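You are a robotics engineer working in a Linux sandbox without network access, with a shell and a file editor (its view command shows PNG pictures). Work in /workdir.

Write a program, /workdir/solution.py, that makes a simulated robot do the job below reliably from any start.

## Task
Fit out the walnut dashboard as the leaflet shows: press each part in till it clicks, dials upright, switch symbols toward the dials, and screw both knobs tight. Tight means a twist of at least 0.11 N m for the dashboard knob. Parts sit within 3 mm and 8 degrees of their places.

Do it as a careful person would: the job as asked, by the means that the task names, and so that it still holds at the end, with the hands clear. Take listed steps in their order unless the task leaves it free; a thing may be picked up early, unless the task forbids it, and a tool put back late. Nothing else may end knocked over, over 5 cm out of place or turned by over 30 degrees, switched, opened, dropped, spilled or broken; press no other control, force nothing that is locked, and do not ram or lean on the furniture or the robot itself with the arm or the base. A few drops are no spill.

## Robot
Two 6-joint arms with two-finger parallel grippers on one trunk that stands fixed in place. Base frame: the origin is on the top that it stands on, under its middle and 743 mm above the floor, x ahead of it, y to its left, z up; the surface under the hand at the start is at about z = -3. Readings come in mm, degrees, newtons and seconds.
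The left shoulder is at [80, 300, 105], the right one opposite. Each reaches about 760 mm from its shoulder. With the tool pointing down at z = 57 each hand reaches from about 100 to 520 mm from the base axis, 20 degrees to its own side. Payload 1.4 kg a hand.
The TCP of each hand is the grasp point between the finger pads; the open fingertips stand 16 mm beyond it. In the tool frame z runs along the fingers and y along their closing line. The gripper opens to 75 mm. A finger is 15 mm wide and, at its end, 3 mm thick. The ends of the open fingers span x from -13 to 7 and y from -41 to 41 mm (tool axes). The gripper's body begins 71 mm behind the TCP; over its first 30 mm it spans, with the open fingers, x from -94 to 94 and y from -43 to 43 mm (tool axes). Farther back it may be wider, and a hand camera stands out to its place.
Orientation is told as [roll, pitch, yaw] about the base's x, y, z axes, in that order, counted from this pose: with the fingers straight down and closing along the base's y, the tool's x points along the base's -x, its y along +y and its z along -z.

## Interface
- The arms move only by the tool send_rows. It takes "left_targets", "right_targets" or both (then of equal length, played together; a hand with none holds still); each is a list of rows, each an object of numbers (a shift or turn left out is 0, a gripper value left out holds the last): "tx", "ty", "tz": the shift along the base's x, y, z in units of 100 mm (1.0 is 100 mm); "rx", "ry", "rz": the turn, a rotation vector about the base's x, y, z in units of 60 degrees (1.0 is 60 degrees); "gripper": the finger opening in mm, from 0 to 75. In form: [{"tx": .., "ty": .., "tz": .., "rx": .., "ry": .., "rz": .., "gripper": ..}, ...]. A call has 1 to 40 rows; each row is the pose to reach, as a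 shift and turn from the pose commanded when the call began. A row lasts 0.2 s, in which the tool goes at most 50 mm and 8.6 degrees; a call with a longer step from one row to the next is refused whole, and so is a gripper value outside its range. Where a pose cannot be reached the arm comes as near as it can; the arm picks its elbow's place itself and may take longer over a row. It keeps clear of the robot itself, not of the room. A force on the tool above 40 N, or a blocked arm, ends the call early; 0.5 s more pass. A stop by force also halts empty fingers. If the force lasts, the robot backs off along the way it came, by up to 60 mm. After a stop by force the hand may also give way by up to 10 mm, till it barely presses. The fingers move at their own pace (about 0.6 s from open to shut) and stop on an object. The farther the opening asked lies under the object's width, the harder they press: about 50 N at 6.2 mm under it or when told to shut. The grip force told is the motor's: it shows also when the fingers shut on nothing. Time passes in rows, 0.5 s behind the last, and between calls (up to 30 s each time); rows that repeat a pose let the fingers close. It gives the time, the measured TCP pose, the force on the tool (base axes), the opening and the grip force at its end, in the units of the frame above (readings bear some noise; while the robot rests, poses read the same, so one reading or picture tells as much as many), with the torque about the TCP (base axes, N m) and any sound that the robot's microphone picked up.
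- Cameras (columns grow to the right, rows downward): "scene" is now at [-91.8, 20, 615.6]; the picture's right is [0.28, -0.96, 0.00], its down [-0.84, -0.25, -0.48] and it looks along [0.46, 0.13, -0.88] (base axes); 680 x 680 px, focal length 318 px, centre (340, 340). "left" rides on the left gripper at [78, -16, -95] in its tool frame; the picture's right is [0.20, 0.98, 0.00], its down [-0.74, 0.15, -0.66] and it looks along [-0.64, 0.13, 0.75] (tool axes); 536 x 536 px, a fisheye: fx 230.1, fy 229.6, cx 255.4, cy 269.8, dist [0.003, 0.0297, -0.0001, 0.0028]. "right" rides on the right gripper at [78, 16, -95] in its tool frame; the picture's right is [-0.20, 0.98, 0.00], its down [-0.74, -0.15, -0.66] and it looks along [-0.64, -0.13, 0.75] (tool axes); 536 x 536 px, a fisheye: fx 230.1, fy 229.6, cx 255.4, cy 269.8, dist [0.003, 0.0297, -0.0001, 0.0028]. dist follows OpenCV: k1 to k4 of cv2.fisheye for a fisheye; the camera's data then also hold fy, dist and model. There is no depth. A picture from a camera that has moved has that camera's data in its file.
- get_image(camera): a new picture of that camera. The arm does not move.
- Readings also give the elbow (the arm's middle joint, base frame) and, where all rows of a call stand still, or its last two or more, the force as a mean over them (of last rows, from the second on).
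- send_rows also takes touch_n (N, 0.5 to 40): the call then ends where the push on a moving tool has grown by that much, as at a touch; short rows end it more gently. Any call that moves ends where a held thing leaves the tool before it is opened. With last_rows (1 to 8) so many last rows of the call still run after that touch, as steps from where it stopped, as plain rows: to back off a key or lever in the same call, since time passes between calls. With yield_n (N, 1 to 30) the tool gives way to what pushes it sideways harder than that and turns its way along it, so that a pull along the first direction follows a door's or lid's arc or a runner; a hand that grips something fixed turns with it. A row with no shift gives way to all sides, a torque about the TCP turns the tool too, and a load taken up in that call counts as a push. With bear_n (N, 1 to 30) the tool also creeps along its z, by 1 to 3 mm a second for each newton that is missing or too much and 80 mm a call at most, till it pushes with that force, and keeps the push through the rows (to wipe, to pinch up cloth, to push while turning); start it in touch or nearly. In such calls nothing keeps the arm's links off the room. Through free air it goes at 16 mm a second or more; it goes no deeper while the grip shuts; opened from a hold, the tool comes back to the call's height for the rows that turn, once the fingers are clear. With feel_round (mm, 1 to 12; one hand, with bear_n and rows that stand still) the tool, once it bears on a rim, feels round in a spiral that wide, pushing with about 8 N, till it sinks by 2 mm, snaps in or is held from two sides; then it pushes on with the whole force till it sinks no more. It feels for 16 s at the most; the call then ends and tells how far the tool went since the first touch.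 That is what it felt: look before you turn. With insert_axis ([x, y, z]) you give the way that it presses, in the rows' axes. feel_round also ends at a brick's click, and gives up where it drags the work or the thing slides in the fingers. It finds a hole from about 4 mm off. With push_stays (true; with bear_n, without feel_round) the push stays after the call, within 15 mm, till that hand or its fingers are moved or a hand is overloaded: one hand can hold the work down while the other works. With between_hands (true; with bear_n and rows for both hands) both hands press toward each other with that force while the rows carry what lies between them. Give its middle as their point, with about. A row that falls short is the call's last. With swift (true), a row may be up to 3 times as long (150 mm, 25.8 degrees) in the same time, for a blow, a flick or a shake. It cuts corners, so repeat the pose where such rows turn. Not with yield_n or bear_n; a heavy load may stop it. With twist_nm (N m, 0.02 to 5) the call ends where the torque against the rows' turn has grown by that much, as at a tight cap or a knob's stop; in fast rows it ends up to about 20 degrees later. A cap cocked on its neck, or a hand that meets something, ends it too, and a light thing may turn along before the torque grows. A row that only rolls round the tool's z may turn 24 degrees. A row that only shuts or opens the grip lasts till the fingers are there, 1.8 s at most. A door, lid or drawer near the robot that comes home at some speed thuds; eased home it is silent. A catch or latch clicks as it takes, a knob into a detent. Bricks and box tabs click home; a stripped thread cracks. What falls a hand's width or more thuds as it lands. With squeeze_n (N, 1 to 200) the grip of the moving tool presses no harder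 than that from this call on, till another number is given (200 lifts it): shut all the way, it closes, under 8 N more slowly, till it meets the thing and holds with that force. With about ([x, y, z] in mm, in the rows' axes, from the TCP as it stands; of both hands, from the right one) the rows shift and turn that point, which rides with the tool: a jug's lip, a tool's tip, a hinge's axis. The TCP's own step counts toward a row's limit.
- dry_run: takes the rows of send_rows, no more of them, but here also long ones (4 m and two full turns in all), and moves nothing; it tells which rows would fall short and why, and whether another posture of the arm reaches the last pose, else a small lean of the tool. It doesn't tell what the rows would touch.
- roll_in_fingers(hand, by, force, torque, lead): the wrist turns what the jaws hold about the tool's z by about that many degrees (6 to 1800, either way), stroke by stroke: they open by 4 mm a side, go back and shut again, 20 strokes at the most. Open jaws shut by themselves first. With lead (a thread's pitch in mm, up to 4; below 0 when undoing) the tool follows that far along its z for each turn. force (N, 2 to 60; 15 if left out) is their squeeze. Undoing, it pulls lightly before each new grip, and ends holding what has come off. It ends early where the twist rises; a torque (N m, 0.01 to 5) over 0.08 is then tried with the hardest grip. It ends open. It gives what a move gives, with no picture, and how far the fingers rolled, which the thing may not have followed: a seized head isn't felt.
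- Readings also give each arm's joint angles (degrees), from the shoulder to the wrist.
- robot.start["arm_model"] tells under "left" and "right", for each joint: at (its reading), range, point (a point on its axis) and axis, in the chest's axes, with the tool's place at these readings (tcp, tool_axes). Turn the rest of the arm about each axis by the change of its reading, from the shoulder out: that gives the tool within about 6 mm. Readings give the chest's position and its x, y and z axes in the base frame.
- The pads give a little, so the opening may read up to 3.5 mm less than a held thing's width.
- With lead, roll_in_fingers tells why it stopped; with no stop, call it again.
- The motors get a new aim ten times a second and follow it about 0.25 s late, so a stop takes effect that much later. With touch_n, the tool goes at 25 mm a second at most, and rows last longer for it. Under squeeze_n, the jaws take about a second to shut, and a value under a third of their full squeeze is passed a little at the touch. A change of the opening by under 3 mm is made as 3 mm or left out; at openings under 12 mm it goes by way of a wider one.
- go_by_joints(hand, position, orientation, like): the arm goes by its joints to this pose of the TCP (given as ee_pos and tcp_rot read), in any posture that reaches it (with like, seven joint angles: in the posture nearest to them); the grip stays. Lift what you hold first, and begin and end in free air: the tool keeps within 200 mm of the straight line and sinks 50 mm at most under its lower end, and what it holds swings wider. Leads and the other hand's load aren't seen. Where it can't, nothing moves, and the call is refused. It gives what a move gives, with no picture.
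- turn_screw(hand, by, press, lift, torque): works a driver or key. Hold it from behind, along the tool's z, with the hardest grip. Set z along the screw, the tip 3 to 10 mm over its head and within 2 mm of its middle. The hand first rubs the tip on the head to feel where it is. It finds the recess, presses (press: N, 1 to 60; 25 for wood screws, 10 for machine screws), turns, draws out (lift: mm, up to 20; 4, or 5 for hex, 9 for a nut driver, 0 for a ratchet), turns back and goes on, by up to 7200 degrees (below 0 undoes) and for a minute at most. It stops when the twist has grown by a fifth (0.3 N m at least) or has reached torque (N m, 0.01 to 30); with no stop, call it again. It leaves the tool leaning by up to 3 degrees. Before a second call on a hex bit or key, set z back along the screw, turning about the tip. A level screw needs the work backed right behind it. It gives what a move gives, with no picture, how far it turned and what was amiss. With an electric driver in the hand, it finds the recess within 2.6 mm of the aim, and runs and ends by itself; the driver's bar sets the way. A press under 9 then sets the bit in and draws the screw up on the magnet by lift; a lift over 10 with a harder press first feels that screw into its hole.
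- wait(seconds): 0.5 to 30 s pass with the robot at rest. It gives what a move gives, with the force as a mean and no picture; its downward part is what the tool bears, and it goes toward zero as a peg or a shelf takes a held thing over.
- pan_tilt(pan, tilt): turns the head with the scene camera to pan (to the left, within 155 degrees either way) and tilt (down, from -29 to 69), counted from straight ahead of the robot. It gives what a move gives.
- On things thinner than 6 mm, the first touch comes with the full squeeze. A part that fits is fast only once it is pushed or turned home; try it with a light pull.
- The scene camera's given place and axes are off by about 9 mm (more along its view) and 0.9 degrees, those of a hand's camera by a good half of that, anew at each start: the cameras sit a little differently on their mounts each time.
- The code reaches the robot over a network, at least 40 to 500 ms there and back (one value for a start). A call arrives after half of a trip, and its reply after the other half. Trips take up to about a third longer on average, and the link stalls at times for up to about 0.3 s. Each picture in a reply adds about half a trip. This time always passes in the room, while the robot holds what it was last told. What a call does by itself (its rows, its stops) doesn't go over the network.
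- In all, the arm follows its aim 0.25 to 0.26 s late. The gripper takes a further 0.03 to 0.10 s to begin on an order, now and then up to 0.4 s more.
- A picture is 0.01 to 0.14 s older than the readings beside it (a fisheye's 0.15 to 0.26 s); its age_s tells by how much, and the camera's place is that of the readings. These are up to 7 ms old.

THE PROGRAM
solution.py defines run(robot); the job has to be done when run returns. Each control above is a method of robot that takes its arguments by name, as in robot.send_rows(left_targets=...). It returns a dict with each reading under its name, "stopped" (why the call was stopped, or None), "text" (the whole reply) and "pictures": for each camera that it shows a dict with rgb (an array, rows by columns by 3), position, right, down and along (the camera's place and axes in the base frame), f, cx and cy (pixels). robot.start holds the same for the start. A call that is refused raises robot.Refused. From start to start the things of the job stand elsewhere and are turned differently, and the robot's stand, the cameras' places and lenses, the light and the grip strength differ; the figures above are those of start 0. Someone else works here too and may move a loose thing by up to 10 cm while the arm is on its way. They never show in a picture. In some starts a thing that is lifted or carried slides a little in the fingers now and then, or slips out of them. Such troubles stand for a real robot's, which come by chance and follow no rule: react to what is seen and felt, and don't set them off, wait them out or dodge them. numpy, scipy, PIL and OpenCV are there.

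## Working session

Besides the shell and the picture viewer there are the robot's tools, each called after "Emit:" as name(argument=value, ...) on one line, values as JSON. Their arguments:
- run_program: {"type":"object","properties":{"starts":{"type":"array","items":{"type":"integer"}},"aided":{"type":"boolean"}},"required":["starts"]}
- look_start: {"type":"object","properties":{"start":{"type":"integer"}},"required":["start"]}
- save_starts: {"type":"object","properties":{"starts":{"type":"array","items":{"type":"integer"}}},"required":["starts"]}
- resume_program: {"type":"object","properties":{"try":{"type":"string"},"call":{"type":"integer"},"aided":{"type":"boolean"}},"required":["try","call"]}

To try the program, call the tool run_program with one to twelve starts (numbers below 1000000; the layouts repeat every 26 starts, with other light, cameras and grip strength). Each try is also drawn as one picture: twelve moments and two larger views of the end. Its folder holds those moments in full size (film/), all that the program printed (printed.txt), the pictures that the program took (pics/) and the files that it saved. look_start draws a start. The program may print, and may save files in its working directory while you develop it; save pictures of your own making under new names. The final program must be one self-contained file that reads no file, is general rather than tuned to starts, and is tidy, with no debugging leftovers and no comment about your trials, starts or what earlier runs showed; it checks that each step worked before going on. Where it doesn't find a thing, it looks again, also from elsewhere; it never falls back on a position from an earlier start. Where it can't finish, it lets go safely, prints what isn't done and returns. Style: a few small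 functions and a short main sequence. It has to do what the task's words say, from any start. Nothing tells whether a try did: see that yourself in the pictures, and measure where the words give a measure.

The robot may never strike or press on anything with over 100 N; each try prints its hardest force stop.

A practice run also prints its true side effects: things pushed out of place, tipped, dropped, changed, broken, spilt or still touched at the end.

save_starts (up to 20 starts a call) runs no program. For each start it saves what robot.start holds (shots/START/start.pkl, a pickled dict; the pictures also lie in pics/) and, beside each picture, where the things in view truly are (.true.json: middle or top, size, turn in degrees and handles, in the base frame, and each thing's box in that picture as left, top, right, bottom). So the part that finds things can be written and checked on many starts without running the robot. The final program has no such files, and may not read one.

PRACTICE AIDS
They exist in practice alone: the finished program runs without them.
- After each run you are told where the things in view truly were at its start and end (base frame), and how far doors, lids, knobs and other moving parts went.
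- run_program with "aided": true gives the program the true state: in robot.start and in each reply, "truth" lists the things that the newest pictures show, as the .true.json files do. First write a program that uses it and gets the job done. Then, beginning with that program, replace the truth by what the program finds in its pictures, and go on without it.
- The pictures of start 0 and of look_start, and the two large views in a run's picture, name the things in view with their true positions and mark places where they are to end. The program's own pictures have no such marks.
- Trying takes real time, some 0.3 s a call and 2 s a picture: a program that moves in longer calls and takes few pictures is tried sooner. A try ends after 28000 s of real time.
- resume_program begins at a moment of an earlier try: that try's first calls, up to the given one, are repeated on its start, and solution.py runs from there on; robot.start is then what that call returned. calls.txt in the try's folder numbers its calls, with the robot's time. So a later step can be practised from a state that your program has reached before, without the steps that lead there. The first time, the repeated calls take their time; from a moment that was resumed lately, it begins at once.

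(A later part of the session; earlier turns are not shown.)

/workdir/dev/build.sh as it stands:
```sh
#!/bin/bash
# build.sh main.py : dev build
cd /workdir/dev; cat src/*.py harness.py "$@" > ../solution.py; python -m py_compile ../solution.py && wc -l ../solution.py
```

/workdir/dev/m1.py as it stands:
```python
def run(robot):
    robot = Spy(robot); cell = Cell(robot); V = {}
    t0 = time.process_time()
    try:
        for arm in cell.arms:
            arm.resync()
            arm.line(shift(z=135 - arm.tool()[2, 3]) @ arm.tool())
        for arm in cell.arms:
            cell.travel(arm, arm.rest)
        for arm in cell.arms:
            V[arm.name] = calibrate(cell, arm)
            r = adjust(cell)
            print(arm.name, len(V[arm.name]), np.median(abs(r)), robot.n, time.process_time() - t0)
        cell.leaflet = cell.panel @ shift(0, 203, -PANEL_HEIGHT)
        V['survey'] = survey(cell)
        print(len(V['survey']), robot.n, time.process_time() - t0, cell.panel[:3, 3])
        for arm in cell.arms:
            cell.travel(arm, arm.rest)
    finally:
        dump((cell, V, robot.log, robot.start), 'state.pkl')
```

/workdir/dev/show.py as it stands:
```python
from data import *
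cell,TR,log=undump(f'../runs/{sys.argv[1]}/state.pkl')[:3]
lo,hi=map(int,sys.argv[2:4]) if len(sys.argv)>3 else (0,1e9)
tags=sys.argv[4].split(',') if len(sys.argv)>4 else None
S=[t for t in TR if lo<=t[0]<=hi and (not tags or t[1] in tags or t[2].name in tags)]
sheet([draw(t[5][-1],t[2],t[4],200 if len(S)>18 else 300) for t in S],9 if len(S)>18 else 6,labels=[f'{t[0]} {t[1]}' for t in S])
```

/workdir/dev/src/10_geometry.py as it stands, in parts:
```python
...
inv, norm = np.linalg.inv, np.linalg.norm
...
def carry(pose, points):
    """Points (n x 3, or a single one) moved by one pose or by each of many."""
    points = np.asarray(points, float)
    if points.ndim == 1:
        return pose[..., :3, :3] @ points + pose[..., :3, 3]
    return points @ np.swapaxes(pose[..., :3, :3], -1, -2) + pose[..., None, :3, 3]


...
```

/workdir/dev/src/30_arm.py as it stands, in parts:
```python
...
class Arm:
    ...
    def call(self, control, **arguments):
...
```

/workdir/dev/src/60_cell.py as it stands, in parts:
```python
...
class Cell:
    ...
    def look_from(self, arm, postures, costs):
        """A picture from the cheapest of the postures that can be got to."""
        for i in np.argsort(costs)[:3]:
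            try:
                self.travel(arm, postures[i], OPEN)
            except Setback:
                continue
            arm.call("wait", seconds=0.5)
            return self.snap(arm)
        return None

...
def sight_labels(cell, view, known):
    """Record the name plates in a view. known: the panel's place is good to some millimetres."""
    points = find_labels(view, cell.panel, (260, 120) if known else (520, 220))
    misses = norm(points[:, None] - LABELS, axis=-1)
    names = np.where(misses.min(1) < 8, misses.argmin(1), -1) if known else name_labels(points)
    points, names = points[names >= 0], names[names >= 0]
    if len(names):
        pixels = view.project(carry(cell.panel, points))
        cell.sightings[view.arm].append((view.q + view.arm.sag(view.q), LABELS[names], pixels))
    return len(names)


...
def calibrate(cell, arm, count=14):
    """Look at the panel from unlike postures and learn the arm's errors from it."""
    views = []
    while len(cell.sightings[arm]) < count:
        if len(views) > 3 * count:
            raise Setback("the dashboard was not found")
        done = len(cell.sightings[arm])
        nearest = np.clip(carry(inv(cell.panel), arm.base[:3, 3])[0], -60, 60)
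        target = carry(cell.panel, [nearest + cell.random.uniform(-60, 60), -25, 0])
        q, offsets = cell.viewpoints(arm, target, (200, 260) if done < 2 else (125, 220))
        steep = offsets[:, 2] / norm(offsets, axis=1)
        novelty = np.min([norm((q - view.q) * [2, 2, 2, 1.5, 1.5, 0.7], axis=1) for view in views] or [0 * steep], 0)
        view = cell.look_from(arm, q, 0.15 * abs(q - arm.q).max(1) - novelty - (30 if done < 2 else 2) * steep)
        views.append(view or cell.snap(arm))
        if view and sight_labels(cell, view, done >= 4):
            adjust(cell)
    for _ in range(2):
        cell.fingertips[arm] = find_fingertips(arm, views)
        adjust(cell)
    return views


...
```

```bash
cd /workdir/dev && d=$(ls ../runs | tail -1) && echo $d && cut -c1-260 ../runs/$d/trace.txt | grep -v " panel \| hold " | sed 's/aim \[[^]]*\]//; s/\[ /[/g' | tr -s ' ' | awk '/ truth | down /{$1="";printf " |%s",$0;next}{printf "\n%s",$0}'; python show.py $d
```

```text
010_start5

3 inspect white switch 0.73 [293.2 -431.7 9.8] tilt 84
3 plan right 36 -47 False
5 before white switch 0.82 [294.7 -431.6 9.8] tilt 84 moved [1.5 0.1 0. ] [-0. 0. 1.6]
10 grip white switch [0.46 0.26 -0.03] 33.20 33.40
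16 put white switch [1.79 2.04 0.01] [0. 0.4 0.7] | truth [575.1 25. -53. ] 58.00 0
22 inspect white switch 0.78 [269.7 -530.6 16.4] tilt 0
22 facing white switch 3.79 [269.7 -530.6 16.4] tilt 0
22 plan right 12 12 True
25 before white switch 0.96 [270.1 -532.7 16.4] tilt 0 moved [0.3 -2.1 0. ] [0. 0. 0.]
32 grip white switch [0.37 0.56 0.22] 33.20 33.40
42 OVER (1, 0) [-0.36 0.99 3.39] F [0.4 1.3 -0.1] w 33.20 | truth [-1.5 1.6 23. ] -94.00 4 | down [-0.2 0.23 -1.33] F [1.2 1. 7.3] w 33.20 | truth [-0.5 0.7 19. ] -94.00 5
50 OVER (0, -1) [1.25 -0.25 5.75] F [-1. -1.5 -0.4] w 33.20 | truth [-0.5 0.7 26. ] -94.00 4 | down [0.89 0.22 -1.8 ] F [0.4 0.6 6.4] w 33.20 | truth [-0.5 0.7 19. ] -94.00 5
58 OVER (-2, 0) [-0.03 -2.26 4.7 ] F [1.1 1.4 0.4] w 33.20 | truth [-1.3 -1.4 25. ] -94.00 4 | down [-0. -2.32 -0.22] F [1.9 1.8 7.5] w 33.20 | truth [-1.3 -2.4 20. ] -94.00 5
66 OVER (0, 2) [-1.86 -0.46 7. ] F [-0.1 0.3 0.2] w 33.20 | truth [-3.5 0.5 27. ] -94.00 3 | down [-2.23 0.09 -1.51] F [1.1 1.2 7.6] w 33.20 | truth [-3.5 0.5 19. ] -94.00 4
73 OVER (3, 0) [-0.2 2.95 4. ] F [1.4 3.2 0. ] w 33.20 | truth [-1.6 3.6 24. ] -94.00 3 | down [-0.62 2.92 -0.31] F [-0.4 -0.3 6.5] w 33.20 | truth [-1.6 3.6 20. ] -94.00 5
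85 OVER (0, -3) [2.84 0.23 6.42] F [-0.4 1. -0.7] w 33.20 | truth [1.5 0.8 26. ] -94.00 3 | down [ 1.88 0.13 -12.23] F [1. 1.5 0.9] w 33.20 | truth [0.5 0.7 8. ] -94.00 3
94 OVER (-4, 0) [0.26 -4.35 6.88] F [-0.2 -0.4 0.9] w 33.20 | truth [-1.2 -3.4 27. ] -94.00 3 | down [-0.67 -4.08 -0.14] F [0.1 0.8 6.9] w 33.20 | truth [-2.2 -3.5 20. ] -94.00 4
106 OVER (3, 2) [-2.44 3.05 3.52] F [0.3 0.6 0.3] w 33.20 | truth [-3.6 3.5 23. ] -94.00 3
109 felt [-5.12 6.92 -1.93] F [0.2 3.3 8.8] w 33.20 the right tool went since the first touch: [2.4, -1.0, -1.2] | truth [-3.8 6.5 20. ] -93.00 3 | truth [-4.8 6.4 19. ] -93.00 0
118 inspect blue dial 0.55 [279.8 308.9 19.8] tilt 0
118 facing blue dial 1.21 [279.8 308.9 19.8] tilt 0
118 plan left 16 16 True
120 before blue dial 0.75 [279.3 309.4 19.8] tilt 0 moved [-0.5 0.5 0. ] [0. 0. 0.]
126 grip blue dial [0.32 -0.41 0.38] 57.00 58.00
134 OVER (1, 0) [0.14 0.9 4.82] F [2.1 -1.2 -0.1] w 57.00 | truth [1. 0.9 27. ] -94.00 0 | down [-0.57 0.38 -13.3 ] F [1.5 -1.5 -1.4] w 57.00 | truth [-0. 0.8 9. ] -94.00 0
142 OVER (0, -1) [0.78 -0.25 7.33] F [0.8 -1. -0.2] w 57.00 | truth [1. -0.1 30. ] -93.00 0 | down [-0.5 -0.07 -14.09] F [1.3 -1.6 -0.7] w 57.00 | truth [0. -0.2 8. ] -93.00 0
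152 OVER (-2, 0) [0.07 -2.01 4.72] F [0.1 -0.6 -1.3] w 57.00 | truth [0.2 -2.2 27. ] -94.00 1 | down [-0.06 -0.64 -8.75] F [0.4 0.3 -0.8] w 57.00 | truth [-1. -0.3 14. ] -93.00 2
160 OVER (0, 2) [-1.69 -0.36 6.41] F [0.4 0. -0.4] w 57.00 | truth [-3. -0.4 30. ] -93.00 1 | down [-2.66 -0.59 -1.13] F [-0.3 -0.5 5.3] w 57.00 | truth [-3.9 -1.4 23. ] -93.00 2
168 OVER (3, 0) [-0.38 3.2 4.21] F [0.6 -1.2 -0.8] w 57.00 | truth [-0.2 2.8 28. ] -93.00 1 | down [-0.1 3.58 -2.5 ] F [0.1 -1. 5.9] w 57.00 | truth [-1.2 2.7 22. ] -93.00 2
176 OVER (0, -3) [2.87 0.48 3.64] F [2.9 -3.2 0.7] w 57.00 | truth [2. -0.1 27. ] -93.00 1 | down [2.8 -0.45 -2.25] F [0.6 -0.3 4.3] w 57.00 | truth [1.1 -1.1 22. ] -93.00 2
188 OVER (-4, 0) [0.34 -4.15 6.8 ] F [-1.5 1.5 -1.4] w 57.00 | truth [0.3 -5.2 31. ] -93.00 2 | down [0.28 -3.49 -1.71] F [0.6 -1.6 4.8] w 57.00 | truth [0.3 -5.2 23. ] -93.00 2
200 OVER (3, 2) [-1.85 3.08 3.82] F [0.4 -0.9 -0.7] w 57.00 | truth [-3.2 2.6 28. ] -93.00 1
203 felt [4.1 6.36 -3.98] F [-1.8 1.1 8.6] w 57.00 the left tool went since the first touch: [0.3, -2.4, -1.7] | truth [-2.2 2.7 22. ] -93.00 3 | truth [2.2 -3.1 14. ] -91.00 24
212 inspect chrome lighter 0.51 [146.8 -525.6 10.6] tilt 83
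212 plan right 35 -47 True
214 before chrome lighter 0.50 [149.4 -526.4 10.6] tilt 83 moved [2.7 -0.1 -0. ] [-0. -0. 14.8]
220 grip chrome lighter [-0.02 -0.16 -0.3 ] 28.60 26.60
231 OVER (1, 0) [0.32 2.32 5.29] F [0.5 -0.7 -1.4] w 28.60 | truth [-1.2 -3.1 25. ] -78.00 23 | down [-4.48 5.18 0.62] F [-1.5 -1.4 5.9] w 28.60 | truth [-3.3 -1.2 21. ] -80.00 23
239 OVER (0, -1) [1.13 0.3 5.74] F [-0.3 0.1 0.3] w 28.60 | truth [2. -4.9 26. ] -79.00 24 | down [-2.14 5.64 -0.91] F [0.6 -1.5 5.3] w 28.60 | truth [-0.3 -0. 20. ] -79.00 23
251 OVER (-2, 0) [-0.62 -3.19 4.39] F [-0.7 0.5 -1.1] w 28.60 | truth [-0.8 -9.1 26. ] -78.00 24 | down [-4.04 4.04 -0.41] F [-0.4 -1.2 4.8] w 28.60 | truth [-2.3 -1.1 22. ] -79.00 22
263 OVER (0, 2) [-2.87 -1.52 4.32] F [-0.9 0.9 0.2] w 28.60 | truth [-2.8 -8.2 26. ] -78.00 25 | down [-8.27 2.1 -0.02] F [-0.5 -1.1 5.2] w 28.60 | truth [-7.1 -4.4 23. ] -79.00 24
277 OVER (3, 0) [-0.71 2.38 4.38] F [-0.2 1.2 0.3] w 28.60 | truth [-0.1 -4. 27. ] -78.00 24 | down [-2.06 9.37 -3.43] F [-0.1 -0.4 2.8] w 28.60 | truth [-0.5 3. 19. ] -79.00 22
284 OVER (0, -3) [3.04 0.42 7.09] F [0.2 0.5 -1.5] w 28.60 | truth [3. -4.8 30. ] -78.00 24 | down [0.62 4.31 -1.66] F [-0.1 0.3 3.5] w 28.60 | truth [1.8 -1.9 21. ] -79.00 23
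298 OVER (-4, 0) [-0.4 -4.01 4.91] F [-0.1 0.2 -0.9] w 28.60 | truth [ 0.3 -10. 28. ] -78.00 24 | down [-2.9 1.44 -1.04] F [0. -0.8 4.2] w 28.60 | truth [-1. -5.1 22. ] -79.00 23
306 OVER (3, 2) [-1.89 3.03 6.22] F [-0.3 0.4 -1.2] w 28.60 | truth [-1.2 -3.1 29. ] -78.00 24
309 felt [-8.32 10.86 -9.72] F [2.2 5.2 10.2] w 28.40 the right tool went since the first touch: [0.3, 1.9, -2.0] | truth [-2.7 5.8 15. ] -81.00 24 | truth [-2.7 5.8 15. ] -81.00 24
317 inspect red lamp 0.70 [398.3 -582.3 6.8] tilt 79
317 plan right -10 68 True
320 before red lamp 0.90 [399.1 -581.1 6.8] tilt 79 moved [0.8 1.2 0. ] [-0. -0. -1.1]
322 grip red lamp [-0.53 0.55 -0.74] 17.60 18.80
329 OVER (1, 0) [-0.08 1.02 7.39] F [-0.8 0.3 0.5] w 17.60 | truth [-0.2 0.1 25. ] 173.00 11 | down [-1.95 5. -5.05] F [0.9 -0.6 1.6] w 17.60 | truth [-1.4 3. 13. ] 173.00 15
343 OVER (0, -1) [-0.17 0.23 5.78] F [0.2 0.6 0. ] w 17.80 | truth [-0.2 0.1 23. ] 175.00 11 | down [-2.09 4.31 -2.23] F [0.7 -0.5 0.3] w 17.60 | truth [-1.4 3. 16. ] 175.00 15
353 OVER (-2, 0) [0.14 -2.15 5.49] F [-0.7 1.1 0.7] w 17.60 | truth [-0. -2.9 24. ] 175.00 16 | down [-2.61 2.28 -1.79] F [0. -0.7 2.8] w 17.60 | truth [-2.2 0.9 17. ] 175.00 18
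366 OVER (0, 2) [-1.82 -0.22 4.66] F [0.1 -0.3 -0.1] w 17.60 | truth [-2.1 -1. 24. ] 176.00 19 | down [-2.73 4.38 -3.1 ] F [0.2 -1.3 2.3] w 17.60 | truth [-2.3 1.9 17. ] 175.00 21
377 OVER (3, 0) [0.16 2.82 5.29] F [0.6 -0.3 0.3] w 17.60 | truth [0.7 1.1 24. ] 176.00 23 | down [-2.29 6.55 -3.93] F [1. -0.7 2.4] w 17.60 | truth [-1.4 4. 15. ] 175.00 24
389 OVER (0, -3) [3.99 -0.67 3.8 ] F [0.1 -1. 0.2] w 17.60 | truth [4. -2.7 22. ] 176.00 26 | down [-2.11 4.4 -2.31] F [0.7 -0.6 3.1] w 17.60 | truth [-1.3 2. 16. ] 177.00 25
402 OVER (-4, 0) [-0.78 -3.48 5.58] F [0.2 0.1 0.1] w 17.60 | truth [-0.8 -6. 24. ] 176.00 27 | down [-5.53 1.77 -0.98] F [0. -0.7 3. ] w 17.60 | truth [-5.1 -1.2 18. ] 177.00 31
410 OVER (3, 2) [-1.9 2.72 6.73] F [-1. 0.5 -0.3] w 17.60 | truth [-2.2 -0. 25. ] 176.00 33
413 felt [-6.92 17.52 -10.06] F [-0.4 0.7 -0.1] w 17.60 the right tool went since the first touch: [4.0, -0.1, -4.6] stopped in row 3 (right hand): it sank and bears again, or is held from two sides; the commanded pose is now the  | truth [-5.9 11.7 11. ] 166.00 72 | truth [-3.8 9.9 8. ] 179.00 69
```

```bash
cd /workdir/dev && python - <<'EOF'
p='src/60_cell.py'; s=open(p).read()
s=s.replace("nearest = np.clip(carry(inv(cell.panel), arm.base[:3, 3])[0], -60, 60)","nearest = np.clip(carry(inv(cell.panel), arm.base[:3, 3])[0], -70, 70)")
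s=s.replace("    if len(names):\n        pixels","    if len(names) >= 3:\n        pixels").replace("    return len(names)\n","    return len(names) >= 3\n")
s=s.replace("(200, 260) if done < 2 else (125, 220)","(200, 260) if done < 2 else (130, 270)")
s=s.replace('''            arm.call("wait", seconds=0.5)
''','')
open(p,'w').write(s)
EOF
./build.sh m1.py
```

```text
1251 ../solution.py
```

Emit:
run_program(starts=[1,2,3,4,6,7,8,9,12,13], aided=true)

```text
start 1: the program ran to its end; ended at 244 s after 103 calls; force stops 0; side effects: none; picture: runs/011_start1/film.png
truly, at the start (base frame, mm): oil dial gauge middle [491.0, 309.0, 16.0], turned -51.0 degrees; water dial gauge middle [205.0, 726.0, 16.0], turned 7.0 degrees; fuel dial gauge middle [531.0, 637.0, 16.0], turned -26.0 degrees; amps dial gauge middle [227.0, 577.0, 16.0], turned 66.0 degrees; air vent middle [329.0, 751.0, 16.0], turned 31.0 degrees; air vent middle [391.0, 532.0, 16.0], turned 134.0 degrees; lights switch middle [533.0, -88.0, 6.0], turned -64.0 degrees; wipers switch middle [214.0, -221.0, 6.0], turned 8.0 degrees; hazard switch middle [121.0, 4.0, 6.0], turned 71.0 degrees; fan switch middle [491.0, -282.0, 6.0], turned -178.0 degrees; fog switch middle [605.0, -83.0, 6.0], turned -94.0 degrees; green warning lamp middle [536.0, -168.0, 3.0], turned 3.0 degrees; red warning lamp middle [151.0, -230.0, 3.0], turned 93.0 degrees; blue warning lamp middle [478.0, 44.0, 3.0], turned -134.0 degrees; cigar lighter middle [196.0, -82.0, 7.0], turned -109.0 degrees; dashboard knob middle [472.0, -32.0, 7.0], turned 155.0 degrees
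truly, at the end (base frame, mm): oil dial gauge middle [491.0, 309.0, 16.0], turned -51.0 degrees; water dial gauge middle [205.0, 726.0, 16.0], turned 7.0 degrees; fuel dial gauge middle [531.0, 637.0, 16.0], turned -26.0 degrees; amps dial gauge middle [227.0, 577.0, 16.0], turned 66.0 degrees; air vent middle [329.0, 751.0, 16.0], turned 31.0 degrees; air vent middle [391.0, 532.0, 16.0], turned 134.0 degrees; lights switch middle [533.0, -88.0, 6.0], turned -64.0 degrees; wipers switch middle [214.0, -221.0, 6.0], turned 8.0 degrees; hazard switch middle [121.0, 4.0, 6.0], turned 71.0 degrees; fan switch middle [491.0, -282.0, 6.0], turned -178.0 degrees; fog switch middle [605.0, -83.0, 6.0], turned -94.0 degrees; green warning lamp middle [536.0, -168.0, 3.0], turned 3.0 degrees; red warning lamp middle [151.0, -230.0, 3.0], turned 93.0 degrees; blue warning lamp middle [478.0, 44.0, 3.0], turned -134.0 degrees; cigar lighter middle [196.0, -82.0, 7.0], turned -109.0 degrees; dashboard knob middle [472.0, -32.0, 7.0], turned 155.0 degrees
left 17 0.2243721136624771 42 3.785349109
right 16 0.1936587591351744 76 8.026571040999999
12 101 8.753471058999999 [324.76 227.03  68.21]

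start 2: the program ran to its end; ended at 210 s after 89 calls; force stops 0; side effects: none; picture: runs/011_start2/film.png
truly, at the start (base frame, mm): oil dial gauge middle [325.0, 141.0, 19.0], turned -81.0 degrees; water dial gauge middle [127.0, -64.0, 19.0], turned 100.0 degrees; fuel dial gauge middle [472.0, -41.0, 19.0], turned 33.0 degrees; amps dial gauge middle [104.0, 32.0, 19.0], turned 42.0 degrees; air vent middle [562.0, 117.0, 19.0], turned 38.0 degrees; air vent middle [83.0, 143.0, 19.0], turned 161.0 degrees; lights switch middle [521.0, -682.0, 8.0], turned -178.0 degrees; wipers switch middle [178.0, -241.0, 8.0], turned 150.0 degrees; hazard switch middle [466.0, -730.0, 8.0], turned -39.0 degrees; fan switch middle [346.0, -649.0, 8.0], turned 5.0 degrees; fog switch middle [179.0, -373.0, 8.0], turned 21.0 degrees; green warning lamp middle [217.0, -680.0, 6.0], turned 39.0 degrees; red warning lamp middle [179.0, -609.0, 6.0], turned 145.0 degrees; blue warning lamp middle [523.0, -394.0, 6.0], turned -87.0 degrees; cigar lighter middle [403.0, -645.0, 9.0], turned -114.0 degrees; dashboard knob middle [624.0, -529.0, 10.0], turned 110.0 degrees
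truly, at the end (base frame, mm): oil dial gauge middle [325.0, 141.0, 19.0], turned -81.0 degrees; water dial gauge middle [127.0, -64.0, 19.0], turned 100.0 degrees; fuel dial gauge middle [472.0, -41.0, 19.0], turned 33.0 degrees; amps dial gauge middle [104.0, 32.0, 19.0], turned 42.0 degrees; air vent middle [562.0, 117.0, 19.0], turned 38.0 degrees; air vent middle [83.0, 143.0, 19.0], turned 161.0 degrees; lights switch middle [521.0, -682.0, 8.0], turned -178.0 degrees; wipers switch middle [178.0, -241.0, 8.0], turned 150.0 degrees; hazard switch middle [466.0, -730.0, 8.0], turned -39.0 degrees; fan switch middle [346.0, -649.0, 8.0], turned 5.0 degrees; fog switch middle [179.0, -373.0, 8.0], turned 21.0 degrees; green warning lamp middle [217.0, -680.0, 6.0], turned 39.0 degrees; red warning lamp middle [179.0, -609.0, 6.0], turned 145.0 degrees; blue warning lamp middle [523.0, -394.0, 6.0], turned -87.0 degrees; cigar lighter middle [403.0, -645.0, 9.0], turned -114.0 degrees; dashboard knob middle [624.0, -529.0, 10.0], turned 110.0 degrees
left 14 0.2150845832390189 34 2.760145242
right 15 0.2379530800635905 66 7.388116024
10 87 8.048239591 [ 340.73 -221.01   69.25]

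start 3: the program crashed; ended at 136 s after 87 calls; force stops 0; side effects: none; picture: runs/011_start3/film.png
truly, at the start (base frame, mm): oil dial gauge middle [461.0, 484.0, 14.0], turned 71.0 degrees; water dial gauge middle [190.0, 546.0, 14.0], turned 101.0 degrees; fuel dial gauge middle [169.0, 698.0, 14.0], turned -149.0 degrees; amps dial gauge middle [286.0, 536.0, 14.0], turned -173.0 degrees; air vent middle [281.0, 673.0, 14.0], turned 174.0 degrees; air vent middle [542.0, 598.0, 14.0], turned -130.0 degrees; lights switch middle [133.0, 20.0, 4.0], turned 166.0 degrees; wipers switch middle [214.0, -216.0, 4.0], turned 11.0 degrees; hazard switch middle [441.0, -25.0, 4.0], turned 52.0 degrees; fan switch middle [510.0, -282.0, 4.0], turned -43.0 degrees; fog switch middle [108.0, 82.0, 4.0], turned -144.0 degrees; green warning lamp middle [523.0, -134.0, 2.0], turned -113.0 degrees; red warning lamp middle [652.0, -180.0, 2.0], turned -45.0 degrees; blue warning lamp middle [195.0, -118.0, 2.0], turned -73.0 degrees; cigar lighter middle [299.0, -60.0, 5.0], turned -20.0 degrees; dashboard knob middle [609.0, -70.0, 5.0], turned 75.0 degrees
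truly, at the end (base frame, mm): oil dial gauge middle [461.0, 484.0, 14.0], turned 71.0 degrees; water dial gauge middle [190.0, 546.0, 14.0], turned 101.0 degrees; fuel dial gauge middle [169.0, 698.0, 14.0], turned -149.0 degrees; amps dial gauge middle [286.0, 536.0, 14.0], turned -173.0 degrees; air vent middle [281.0, 673.0, 14.0], turned 174.0 degrees; air vent middle [542.0, 598.0, 14.0], turned -130.0 degrees; lights switch middle [133.0, 20.0, 4.0], turned 166.0 degrees; wipers switch middle [214.0, -216.0, 4.0], turned 11.0 degrees; hazard switch middle [441.0, -25.0, 4.0], turned 52.0 degrees; fan switch middle [510.0, -282.0, 4.0], turned -43.0 degrees; fog switch middle [108.0, 82.0, 4.0], turned -144.0 degrees; green warning lamp middle [523.0, -134.0, 2.0], turned -113.0 degrees; red warning lamp middle [652.0, -180.0, 2.0], turned -45.0 degrees; blue warning lamp middle [195.0, -118.0, 2.0], turned -73.0 degrees; cigar lighter middle [299.0, -60.0, 5.0], turned -20.0 degrees; dashboard knob middle [609.0, -70.0, 5.0], turned 75.0 degrees
Traceback (most recent call last):
  File "solution.py", line 1242, in run
    V[arm.name] = calibrate(cell, arm)
                  ~~~~~~~~~^^^^^^^^^^^
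  File "solution.py", line 932, in calibrate
    raise Setback("the dashboard was not found")
<run_path>.Setback: the dashboard was not found

start 4: the program ran to its end; ended at 244 s after 99 calls; force stops 0; side effects: none; picture: runs/011_start4/film.png
truly, at the start (base frame, mm): oil dial gauge middle [395.0, 515.0, 15.0], turned -4.0 degrees; water dial gauge middle [151.0, 580.0, 15.0], turned 94.0 degrees; fuel dial gauge middle [-71.0, 509.0, 15.0], turned -106.0 degrees; amps dial gauge middle [392.0, 649.0, 15.0], turned -50.0 degrees; air vent middle [304.0, 558.0, 15.0], turned 16.0 degrees; air vent middle [394.0, 414.0, 15.0], turned -4.0 degrees; lights switch middle [134.0, 83.0, 5.0], turned 30.0 degrees; wipers switch middle [136.0, -94.0, 5.0], turned 55.0 degrees; hazard switch middle [27.0, -87.0, 5.0], turned 16.0 degrees; fan switch middle [226.0, -156.0, 5.0], turned -30.0 degrees; fog switch middle [418.0, 18.0, 5.0], turned 76.0 degrees; green warning lamp middle [43.0, -148.0, 2.0], turned 27.0 degrees; red warning lamp middle [343.0, -215.0, 2.0], turned 84.0 degrees; blue warning lamp middle [372.0, 173.0, 2.0], turned 68.0 degrees; dashboard knob middle [483.0, -235.0, 6.0], turned -12.0 degrees; dashboard knob middle [387.0, -310.0, 6.0], turned -45.0 degrees
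truly, at the end (base frame, mm): oil dial gauge middle [395.0, 515.0, 15.0], turned -4.0 degrees; water dial gauge middle [151.0, 580.0, 15.0], turned 94.0 degrees; fuel dial gauge middle [-71.0, 509.0, 15.0], turned -106.0 degrees; amps dial gauge middle [392.0, 649.0, 15.0], turned -50.0 degrees; air vent middle [304.0, 558.0, 15.0], turned 16.0 degrees; air vent middle [394.0, 414.0, 15.0], turned -4.0 degrees; lights switch middle [134.0, 83.0, 5.0], turned 30.0 degrees; hazard switch middle [27.0, -87.0, 5.0], turned 16.0 degrees; fan switch middle [226.0, -156.0, 5.0], turned -30.0 degrees; fog switch middle [418.0, 18.0, 5.0], turned 76.0 degrees; green warning lamp middle [43.0, -148.0, 2.0], turned 27.0 degrees; red warning lamp middle [343.0, -215.0, 2.0], turned 84.0 degrees; blue warning lamp middle [372.0, 173.0, 2.0], turned 68.0 degrees; cigar lighter middle [1.0, 83.0, 6.0], turned -17.0 degrees; dashboard knob middle [483.0, -235.0, 6.0], turned -12.0 degrees; dashboard knob middle [387.0, -310.0, 6.0], turned -45.0 degrees
left 16 0.25993882660853274 38 2.992934683
right 15 0.27391424956337573 69 6.872948897
13 97 7.607395448 [247.16 229.38  67.99]

start 6: the program ran to its end; ended at 205 s after 91 calls; force stops 0; side effects: none; picture: runs/011_start6/film.png
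truly, at the start (base frame, mm): oil dial gauge middle [333.0, 314.0, 13.0], turned -168.0 degrees; water dial gauge middle [113.0, 127.0, 13.0], turned -37.0 degrees; fuel dial gauge middle [461.0, 69.0, 13.0], turned 163.0 degrees; amps dial gauge middle [184.0, 233.0, 13.0], turned -16.0 degrees; air vent middle [439.0, 259.0, 13.0], turned -166.0 degrees; air vent middle [468.0, -54.0, 13.0], turned 68.0 degrees; lights switch middle [320.0, -560.0, 3.0], turned 59.0 degrees; wipers switch middle [494.0, -187.0, 3.0], turned 153.0 degrees; hazard switch middle [476.0, -596.0, 3.0], turned -98.0 degrees; fan switch middle [198.0, -174.0, 3.0], turned 61.0 degrees; fog switch middle [337.0, -443.0, 3.0], turned -59.0 degrees; green warning lamp middle [397.0, -368.0, 0.0], turned -83.0 degrees; red warning lamp middle [456.0, -363.0, 0.0], turned -97.0 degrees; blue warning lamp middle [388.0, -546.0, 1.0], turned 72.0 degrees; cigar lighter middle [613.0, -424.0, 4.0], turned 16.0 degrees; dashboard knob middle [535.0, -344.0, 4.0], turned -151.0 degrees
truly, at the end (base frame, mm): oil dial gauge middle [333.0, 314.0, 13.0], turned -168.0 degrees; water dial gauge middle [113.0, 127.0, 13.0], turned -37.0 degrees; fuel dial gauge middle [461.0, 69.0, 13.0], turned 163.0 degrees; amps dial gauge middle [184.0, 233.0, 13.0], turned -16.0 degrees; air vent middle [439.0, 259.0, 13.0], turned -166.0 degrees; air vent middle [468.0, -54.0, 13.0], turned 68.0 degrees; lights switch middle [320.0, -560.0, 3.0], turned 59.0 degrees; wipers switch middle [494.0, -187.0, 3.0], turned 153.0 degrees; hazard switch middle [476.0, -596.0, 3.0], turned -98.0 degrees; fan switch middle [198.0, -174.0, 3.0], turned 61.0 degrees; fog switch middle [337.0, -443.0, 3.0], turned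 -59.0 degrees; green warning lamp middle [397.0, -368.0, 0.0], turned -83.0 degrees; red warning lamp middle [456.0, -363.0, 0.0], turned -97.0 degrees; blue warning lamp middle [388.0, -546.0, 1.0], turned 72.0 degrees; cigar lighter middle [613.0, -424.0, 4.0], turned 16.0 degrees; dashboard knob middle [427.0, -444.0, 4.0], turned 86.0 degrees
left 14 0.22576947431366534 34 2.80341172
right 14 0.2943720912204242 64 7.209837714
12 89 7.870694037999999 [ 330.8  -116.9    65.12]

start 7: the program ran to its end; ended at 211 s after 95 calls; force stops 0; side effects: none; picture: runs/011_start7/film.png
truly, at the start (base frame, mm): oil dial gauge middle [79.0, -116.0, 21.0], turned -71.0 degrees; water dial gauge middle [50.0, 119.0, 21.0], turned 15.0 degrees; fuel dial gauge middle [389.0, 134.0, 21.0], turned 104.0 degrees; amps dial gauge middle [272.0, 165.0, 21.0], turned 47.0 degrees; air vent middle [417.0, 302.0, 21.0], turned 80.0 degrees; air vent middle [458.0, -102.0, 21.0], turned -172.0 degrees; lights switch middle [387.0, -622.0, 11.0], turned -107.0 degrees; wipers switch middle [565.0, -646.0, 11.0], turned -74.0 degrees; hazard switch middle [229.0, -410.0, 11.0], turned -9.0 degrees; fan switch middle [229.0, -660.0, 11.0], turned 113.0 degrees; fog switch middle [326.0, -698.0, 11.0], turned 8.0 degrees; green warning lamp middle [459.0, -665.0, 9.0], turned -117.0 degrees; red warning lamp middle [358.0, -548.0, 9.0], turned 25.0 degrees; cigar lighter middle [163.0, -328.0, 12.0], turned -112.0 degrees; dashboard knob middle [313.0, -476.0, 12.0], turned -115.0 degrees; dashboard knob middle [127.0, -445.0, 12.0], turned -121.0 degrees
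truly, at the end (base frame, mm): oil dial gauge middle [79.0, -116.0, 21.0], turned -71.0 degrees; water dial gauge middle [50.0, 119.0, 21.0], turned 15.0 degrees; fuel dial gauge middle [389.0, 134.0, 21.0], turned 104.0 degrees; amps dial gauge middle [272.0, 165.0, 21.0], turned 47.0 degrees; air vent middle [417.0, 302.0, 21.0], turned 80.0 degrees; air vent middle [458.0, -102.0, 21.0], turned -172.0 degrees; lights switch middle [387.0, -622.0, 11.0], turned -107.0 degrees; wipers switch middle [565.0, -646.0, 11.0], turned -74.0 degrees; hazard switch middle [229.0, -410.0, 11.0], turned -9.0 degrees; fan switch middle [229.0, -660.0, 11.0], turned 113.0 degrees; fog switch middle [326.0, -698.0, 11.0], turned 8.0 degrees; green warning lamp middle [459.0, -665.0, 9.0], turned -117.0 degrees; red warning lamp middle [358.0, -548.0, 9.0], turned 25.0 degrees; blue warning lamp middle [497.0, -383.0, 9.0], turned -153.0 degrees; cigar lighter middle [163.0, -328.0, 12.0], turned -112.0 degrees; dashboard knob middle [313.0, -476.0, 12.0], turned -115.0 degrees
left 14 0.1913027476378204 34 2.833252939
right 18 0.20945935689638873 72 7.16394449
10 93 7.742720773 [ 336.18 -190.3    71.34]

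start 8: the program ran to its end; ended at 256 s after 96 calls; force stops 0; side effects: none; picture: runs/011_start8/film.png
truly, at the start (base frame, mm): oil dial gauge middle [107.0, -145.0, 19.0], turned 156.0 degrees; water dial gauge middle [76.0, 154.0, 19.0], turned -87.0 degrees; fuel dial gauge middle [250.0, 140.0, 19.0], turned 77.0 degrees; amps dial gauge middle [483.0, 64.0, 19.0], turned -15.0 degrees; air vent middle [365.0, 162.0, 19.0], turned -153.0 degrees; air vent middle [526.0, 232.0, 19.0], turned -127.0 degrees; lights switch middle [267.0, -507.0, 9.0], turned -105.0 degrees; hazard switch middle [282.0, -591.0, 9.0], turned 86.0 degrees; fan switch middle [135.0, -661.0, 9.0], turned -19.0 degrees; fog switch middle [480.0, -727.0, 9.0], turned -145.0 degrees; green warning lamp middle [389.0, -429.0, 7.0], turned -179.0 degrees; red warning lamp middle [27.0, -448.0, 7.0], turned 123.0 degrees; blue warning lamp middle [163.0, -310.0, 7.0], turned -135.0 degrees; cigar lighter middle [185.0, -503.0, 10.0], turned -17.0 degrees; dashboard knob middle [485.0, -509.0, 10.0], turned 48.0 degrees; dashboard knob middle [14.0, -510.0, 10.0], turned 167.0 degrees
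truly, at the end (base frame, mm): oil dial gauge middle [107.0, -145.0, 19.0], turned 156.0 degrees; water dial gauge middle [76.0, 154.0, 19.0], turned -87.0 degrees; fuel dial gauge middle [250.0, 140.0, 19.0], turned 77.0 degrees; amps dial gauge middle [483.0, 64.0, 19.0], turned -15.0 degrees; air vent middle [365.0, 162.0, 19.0], turned -153.0 degrees; air vent middle [526.0, 232.0, 19.0], turned -127.0 degrees; lights switch middle [267.0, -507.0, 9.0], turned -105.0 degrees; wipers switch middle [153.0, -386.0, 9.0], turned 73.0 degrees; hazard switch middle [282.0, -591.0, 9.0], turned 86.0 degrees; fan switch middle [135.0, -661.0, 9.0], turned -19.0 degrees; fog switch middle [480.0, -727.0, 9.0], turned -145.0 degrees; green warning lamp middle [389.0, -429.0, 7.0], turned -179.0 degrees; blue warning lamp middle [163.0, -310.0, 7.0], turned -135.0 degrees; cigar lighter middle [185.0, -503.0, 10.0], turned -17.0 degrees; dashboard knob middle [485.0, -509.0, 10.0], turned 48.0 degrees; drilled block middle [381.0, -564.0, 10.0], turned -97.0 degrees
left 14 0.17849456852002277 34 2.684652336
right 15 0.2257350931365636 66 7.33943197
13 94 8.017728143 [ 296.74 -196.67   69.53]

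start 9: the program ran to its end; ended at 236 s after 99 calls; force stops 0; side effects: none; picture: runs/011_start9/film.png
truly, at the start (base frame, mm): oil dial gauge middle [238.0, 523.0, 16.0], turned -150.0 degrees; water dial gauge middle [95.0, 618.0, 16.0], turned -79.0 degrees; fuel dial gauge middle [329.0, 610.0, 16.0], turned 57.0 degrees; amps dial gauge middle [450.0, 731.0, 16.0], turned -105.0 degrees; air vent middle [432.0, 386.0, 16.0], turned 154.0 degrees; air vent middle [438.0, 517.0, 16.0], turned 126.0 degrees; lights switch middle [347.0, -121.0, 6.0], turned 33.0 degrees; wipers switch middle [479.0, 107.0, 6.0], turned -76.0 degrees; hazard switch middle [636.0, -248.0, 6.0], turned -122.0 degrees; fan switch middle [232.0, -136.0, 6.0], turned -153.0 degrees; fog switch middle [168.0, -216.0, 6.0], turned -13.0 degrees; red warning lamp middle [448.0, 279.0, 3.0], turned -22.0 degrees; blue warning lamp middle [394.0, -57.0, 3.0], turned 59.0 degrees; cigar lighter middle [121.0, -30.0, 7.0], turned -127.0 degrees; dashboard knob middle [305.0, -194.0, 7.0], turned 111.0 degrees; dashboard knob middle [397.0, -217.0, 7.0], turned -55.0 degrees
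truly, at the end (base frame, mm): oil dial gauge middle [238.0, 523.0, 16.0], turned -150.0 degrees; water dial gauge middle [95.0, 618.0, 16.0], turned -79.0 degrees; fuel dial gauge middle [329.0, 610.0, 16.0], turned 57.0 degrees; amps dial gauge middle [450.0, 731.0, 16.0], turned -105.0 degrees; air vent middle [432.0, 386.0, 16.0], turned 154.0 degrees; air vent middle [438.0, 517.0, 16.0], turned 126.0 degrees; wipers switch middle [479.0, 107.0, 6.0], turned -76.0 degrees; hazard switch middle [636.0, -248.0, 6.0], turned -122.0 degrees; fog switch middle [168.0, -216.0, 6.0], turned -13.0 degrees; green warning lamp middle [428.0, 114.0, 3.0], turned 40.0 degrees; red warning lamp middle [448.0, 279.0, 3.0], turned -22.0 degrees; cigar lighter middle [121.0, -30.0, 7.0], turned -127.0 degrees; dashboard knob middle [397.0, -217.0, 7.0], turned -55.0 degrees; drilled block middle [468.0, -141.0, 7.0], turned -85.0 degrees; dashboard leaflet middle [610.0, 228.0, 127.0], turned -85.0 degrees
left 16 0.3316490421661342 39 3.285927952
right 15 0.27346309722796036 70 7.314587673
13 97 8.000911699 [311.5  199.    66.31]

start 12: the program ran to its end; ended at 252 s after 106 calls; force stops 0; side effects: none; picture: runs/011_start12/film.png
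truly, at the start (base frame, mm): oil dial gauge middle [178.0, -83.0, 21.0], turned -108.0 degrees; water dial gauge middle [538.0, 287.0, 21.0], turned -9.0 degrees; fuel dial gauge middle [434.0, 282.0, 21.0], turned 116.0 degrees; amps dial gauge middle [115.0, 101.0, 21.0], turned -151.0 degrees; air vent middle [243.0, 309.0, 21.0], turned 83.0 degrees; air vent middle [522.0, 184.0, 21.0], turned -114.0 degrees; lights switch middle [286.0, -385.0, 10.0], turned 121.0 degrees; wipers switch middle [350.0, -523.0, 10.0], turned -132.0 degrees; hazard switch middle [202.0, -280.0, 10.0], turned 158.0 degrees; fan switch middle [192.0, -176.0, 10.0], turned -61.0 degrees; fog switch middle [383.0, -651.0, 10.0], turned 81.0 degrees; green warning lamp middle [359.0, -418.0, 8.0], turned 71.0 degrees; red warning lamp middle [579.0, -388.0, 8.0], turned 138.0 degrees; blue warning lamp middle [526.0, -299.0, 8.0], turned -100.0 degrees; cigar lighter middle [656.0, -432.0, 11.0], turned 51.0 degrees; dashboard knob middle [419.0, -523.0, 12.0], turned 139.0 degrees
truly, at the end (base frame, mm): oil dial gauge middle [178.0, -83.0, 21.0], turned -108.0 degrees; water dial gauge middle [538.0, 287.0, 21.0], turned -9.0 degrees; fuel dial gauge middle [434.0, 282.0, 21.0], turned 116.0 degrees; amps dial gauge middle [115.0, 101.0, 21.0], turned -151.0 degrees; air vent middle [243.0, 309.0, 21.0], turned 83.0 degrees; air vent middle [522.0, 184.0, 21.0], turned -114.0 degrees; lights switch middle [286.0, -385.0, 10.0], turned 121.0 degrees; wipers switch middle [350.0, -523.0, 10.0], turned -132.0 degrees; hazard switch middle [202.0, -280.0, 10.0], turned 158.0 degrees; fan switch middle [192.0, -176.0, 10.0], turned -61.0 degrees; fog switch middle [383.0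, -651.0, 10.0], turned 81.0 degrees; green warning lamp middle [359.0, -418.0, 8.0], turned 71.0 degrees; red warning lamp middle [579.0, -388.0, 8.0], turned 138.0 degrees; blue warning lamp middle [526.0, -299.0, 8.0], turned -100.0 degrees; cigar lighter middle [656.0, -432.0, 11.0], turned 51.0 degrees; dashboard knob middle [419.0, -523.0, 12.0], turned 139.0 degrees
left 15 0.2311456903311182 36 2.900814958
right 18 0.2515541978484066 73 7.225472142
15 104 7.925028395999999 [ 344.67 -113.76   71.59]

start 13: the program ran to its end; ended at 258 s after 100 calls; force stops 0; side effects: none; picture: runs/011_start13/film.png
truly, at the start (base frame, mm): oil dial gauge middle [371.0, 148.0, 17.0], turned -164.0 degrees; water dial gauge middle [219.0, 247.0, 17.0], turned -9.0 degrees; fuel dial gauge middle [489.0, -40.0, 17.0], turned -163.0 degrees; amps dial gauge middle [149.0, 21.0, 17.0], turned -118.0 degrees; air vent middle [239.0, 116.0, 17.0], turned -98.0 degrees; air vent middle [541.0, 211.0, 17.0], turned 11.0 degrees; lights switch middle [276.0, -647.0, 7.0], turned 166.0 degrees; wipers switch middle [520.0, -373.0, 7.0], turned -180.0 degrees; hazard switch middle [304.0, -521.0, 7.0], turned -118.0 degrees; fan switch middle [461.0, -632.0, 7.0], turned -2.0 degrees; fog switch middle [98.0, -537.0, 7.0], turned 96.0 degrees; green warning lamp middle [410.0, -715.0, 4.0], turned 166.0 degrees; blue warning lamp middle [574.0, -432.0, 4.0], turned -78.0 degrees; cigar lighter middle [253.0, -378.0, 8.0], turned 74.0 degrees; dashboard knob middle [393.0, -560.0, 8.0], turned -88.0 degrees; dashboard knob middle [561.0, -633.0, 8.0], turned -117.0 degrees
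truly, at the end (base frame, mm): oil dial gauge middle [371.0, 148.0, 17.0], turned -164.0 degrees; water dial gauge middle [219.0, 247.0, 17.0], turned -9.0 degrees; fuel dial gauge middle [489.0, -40.0, 17.0], turned -163.0 degrees; amps dial gauge middle [149.0, 21.0, 17.0], turned -118.0 degrees; air vent middle [239.0, 116.0, 17.0], turned -98.0 degrees; air vent middle [541.0, 211.0, 17.0], turned 11.0 degrees; lights switch middle [276.0, -647.0, 7.0], turned 166.0 degrees; wipers switch middle [520.0, -373.0, 7.0], turned -180.0 degrees; hazard switch middle [304.0, -521.0, 7.0], turned -118.0 degrees; fan switch middle [461.0, -632.0, 7.0], turned -2.0 degrees; fog switch middle [98.0, -537.0, 7.0], turned 96.0 degrees; green warning lamp middle [410.0, -715.0, 4.0], turned 166.0 degrees; red warning lamp middle [479.0, -252.0, 4.0], turned -154.0 degrees; blue warning lamp middle [574.0, -432.0, 4.0], turned -78.0 degrees; cigar lighter middle [253.0, -378.0, 8.0], turned 74.0 degrees; dashboard knob middle [393.0, -560.0, 8.0], turned -88.0 degrees
left 14 0.15094449244401176 34 2.9229127430000004
right 18 0.20611067437085684 71 7.593774109
13 98 8.248239121000001 [ 342.95 -182.25   68.71]
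```

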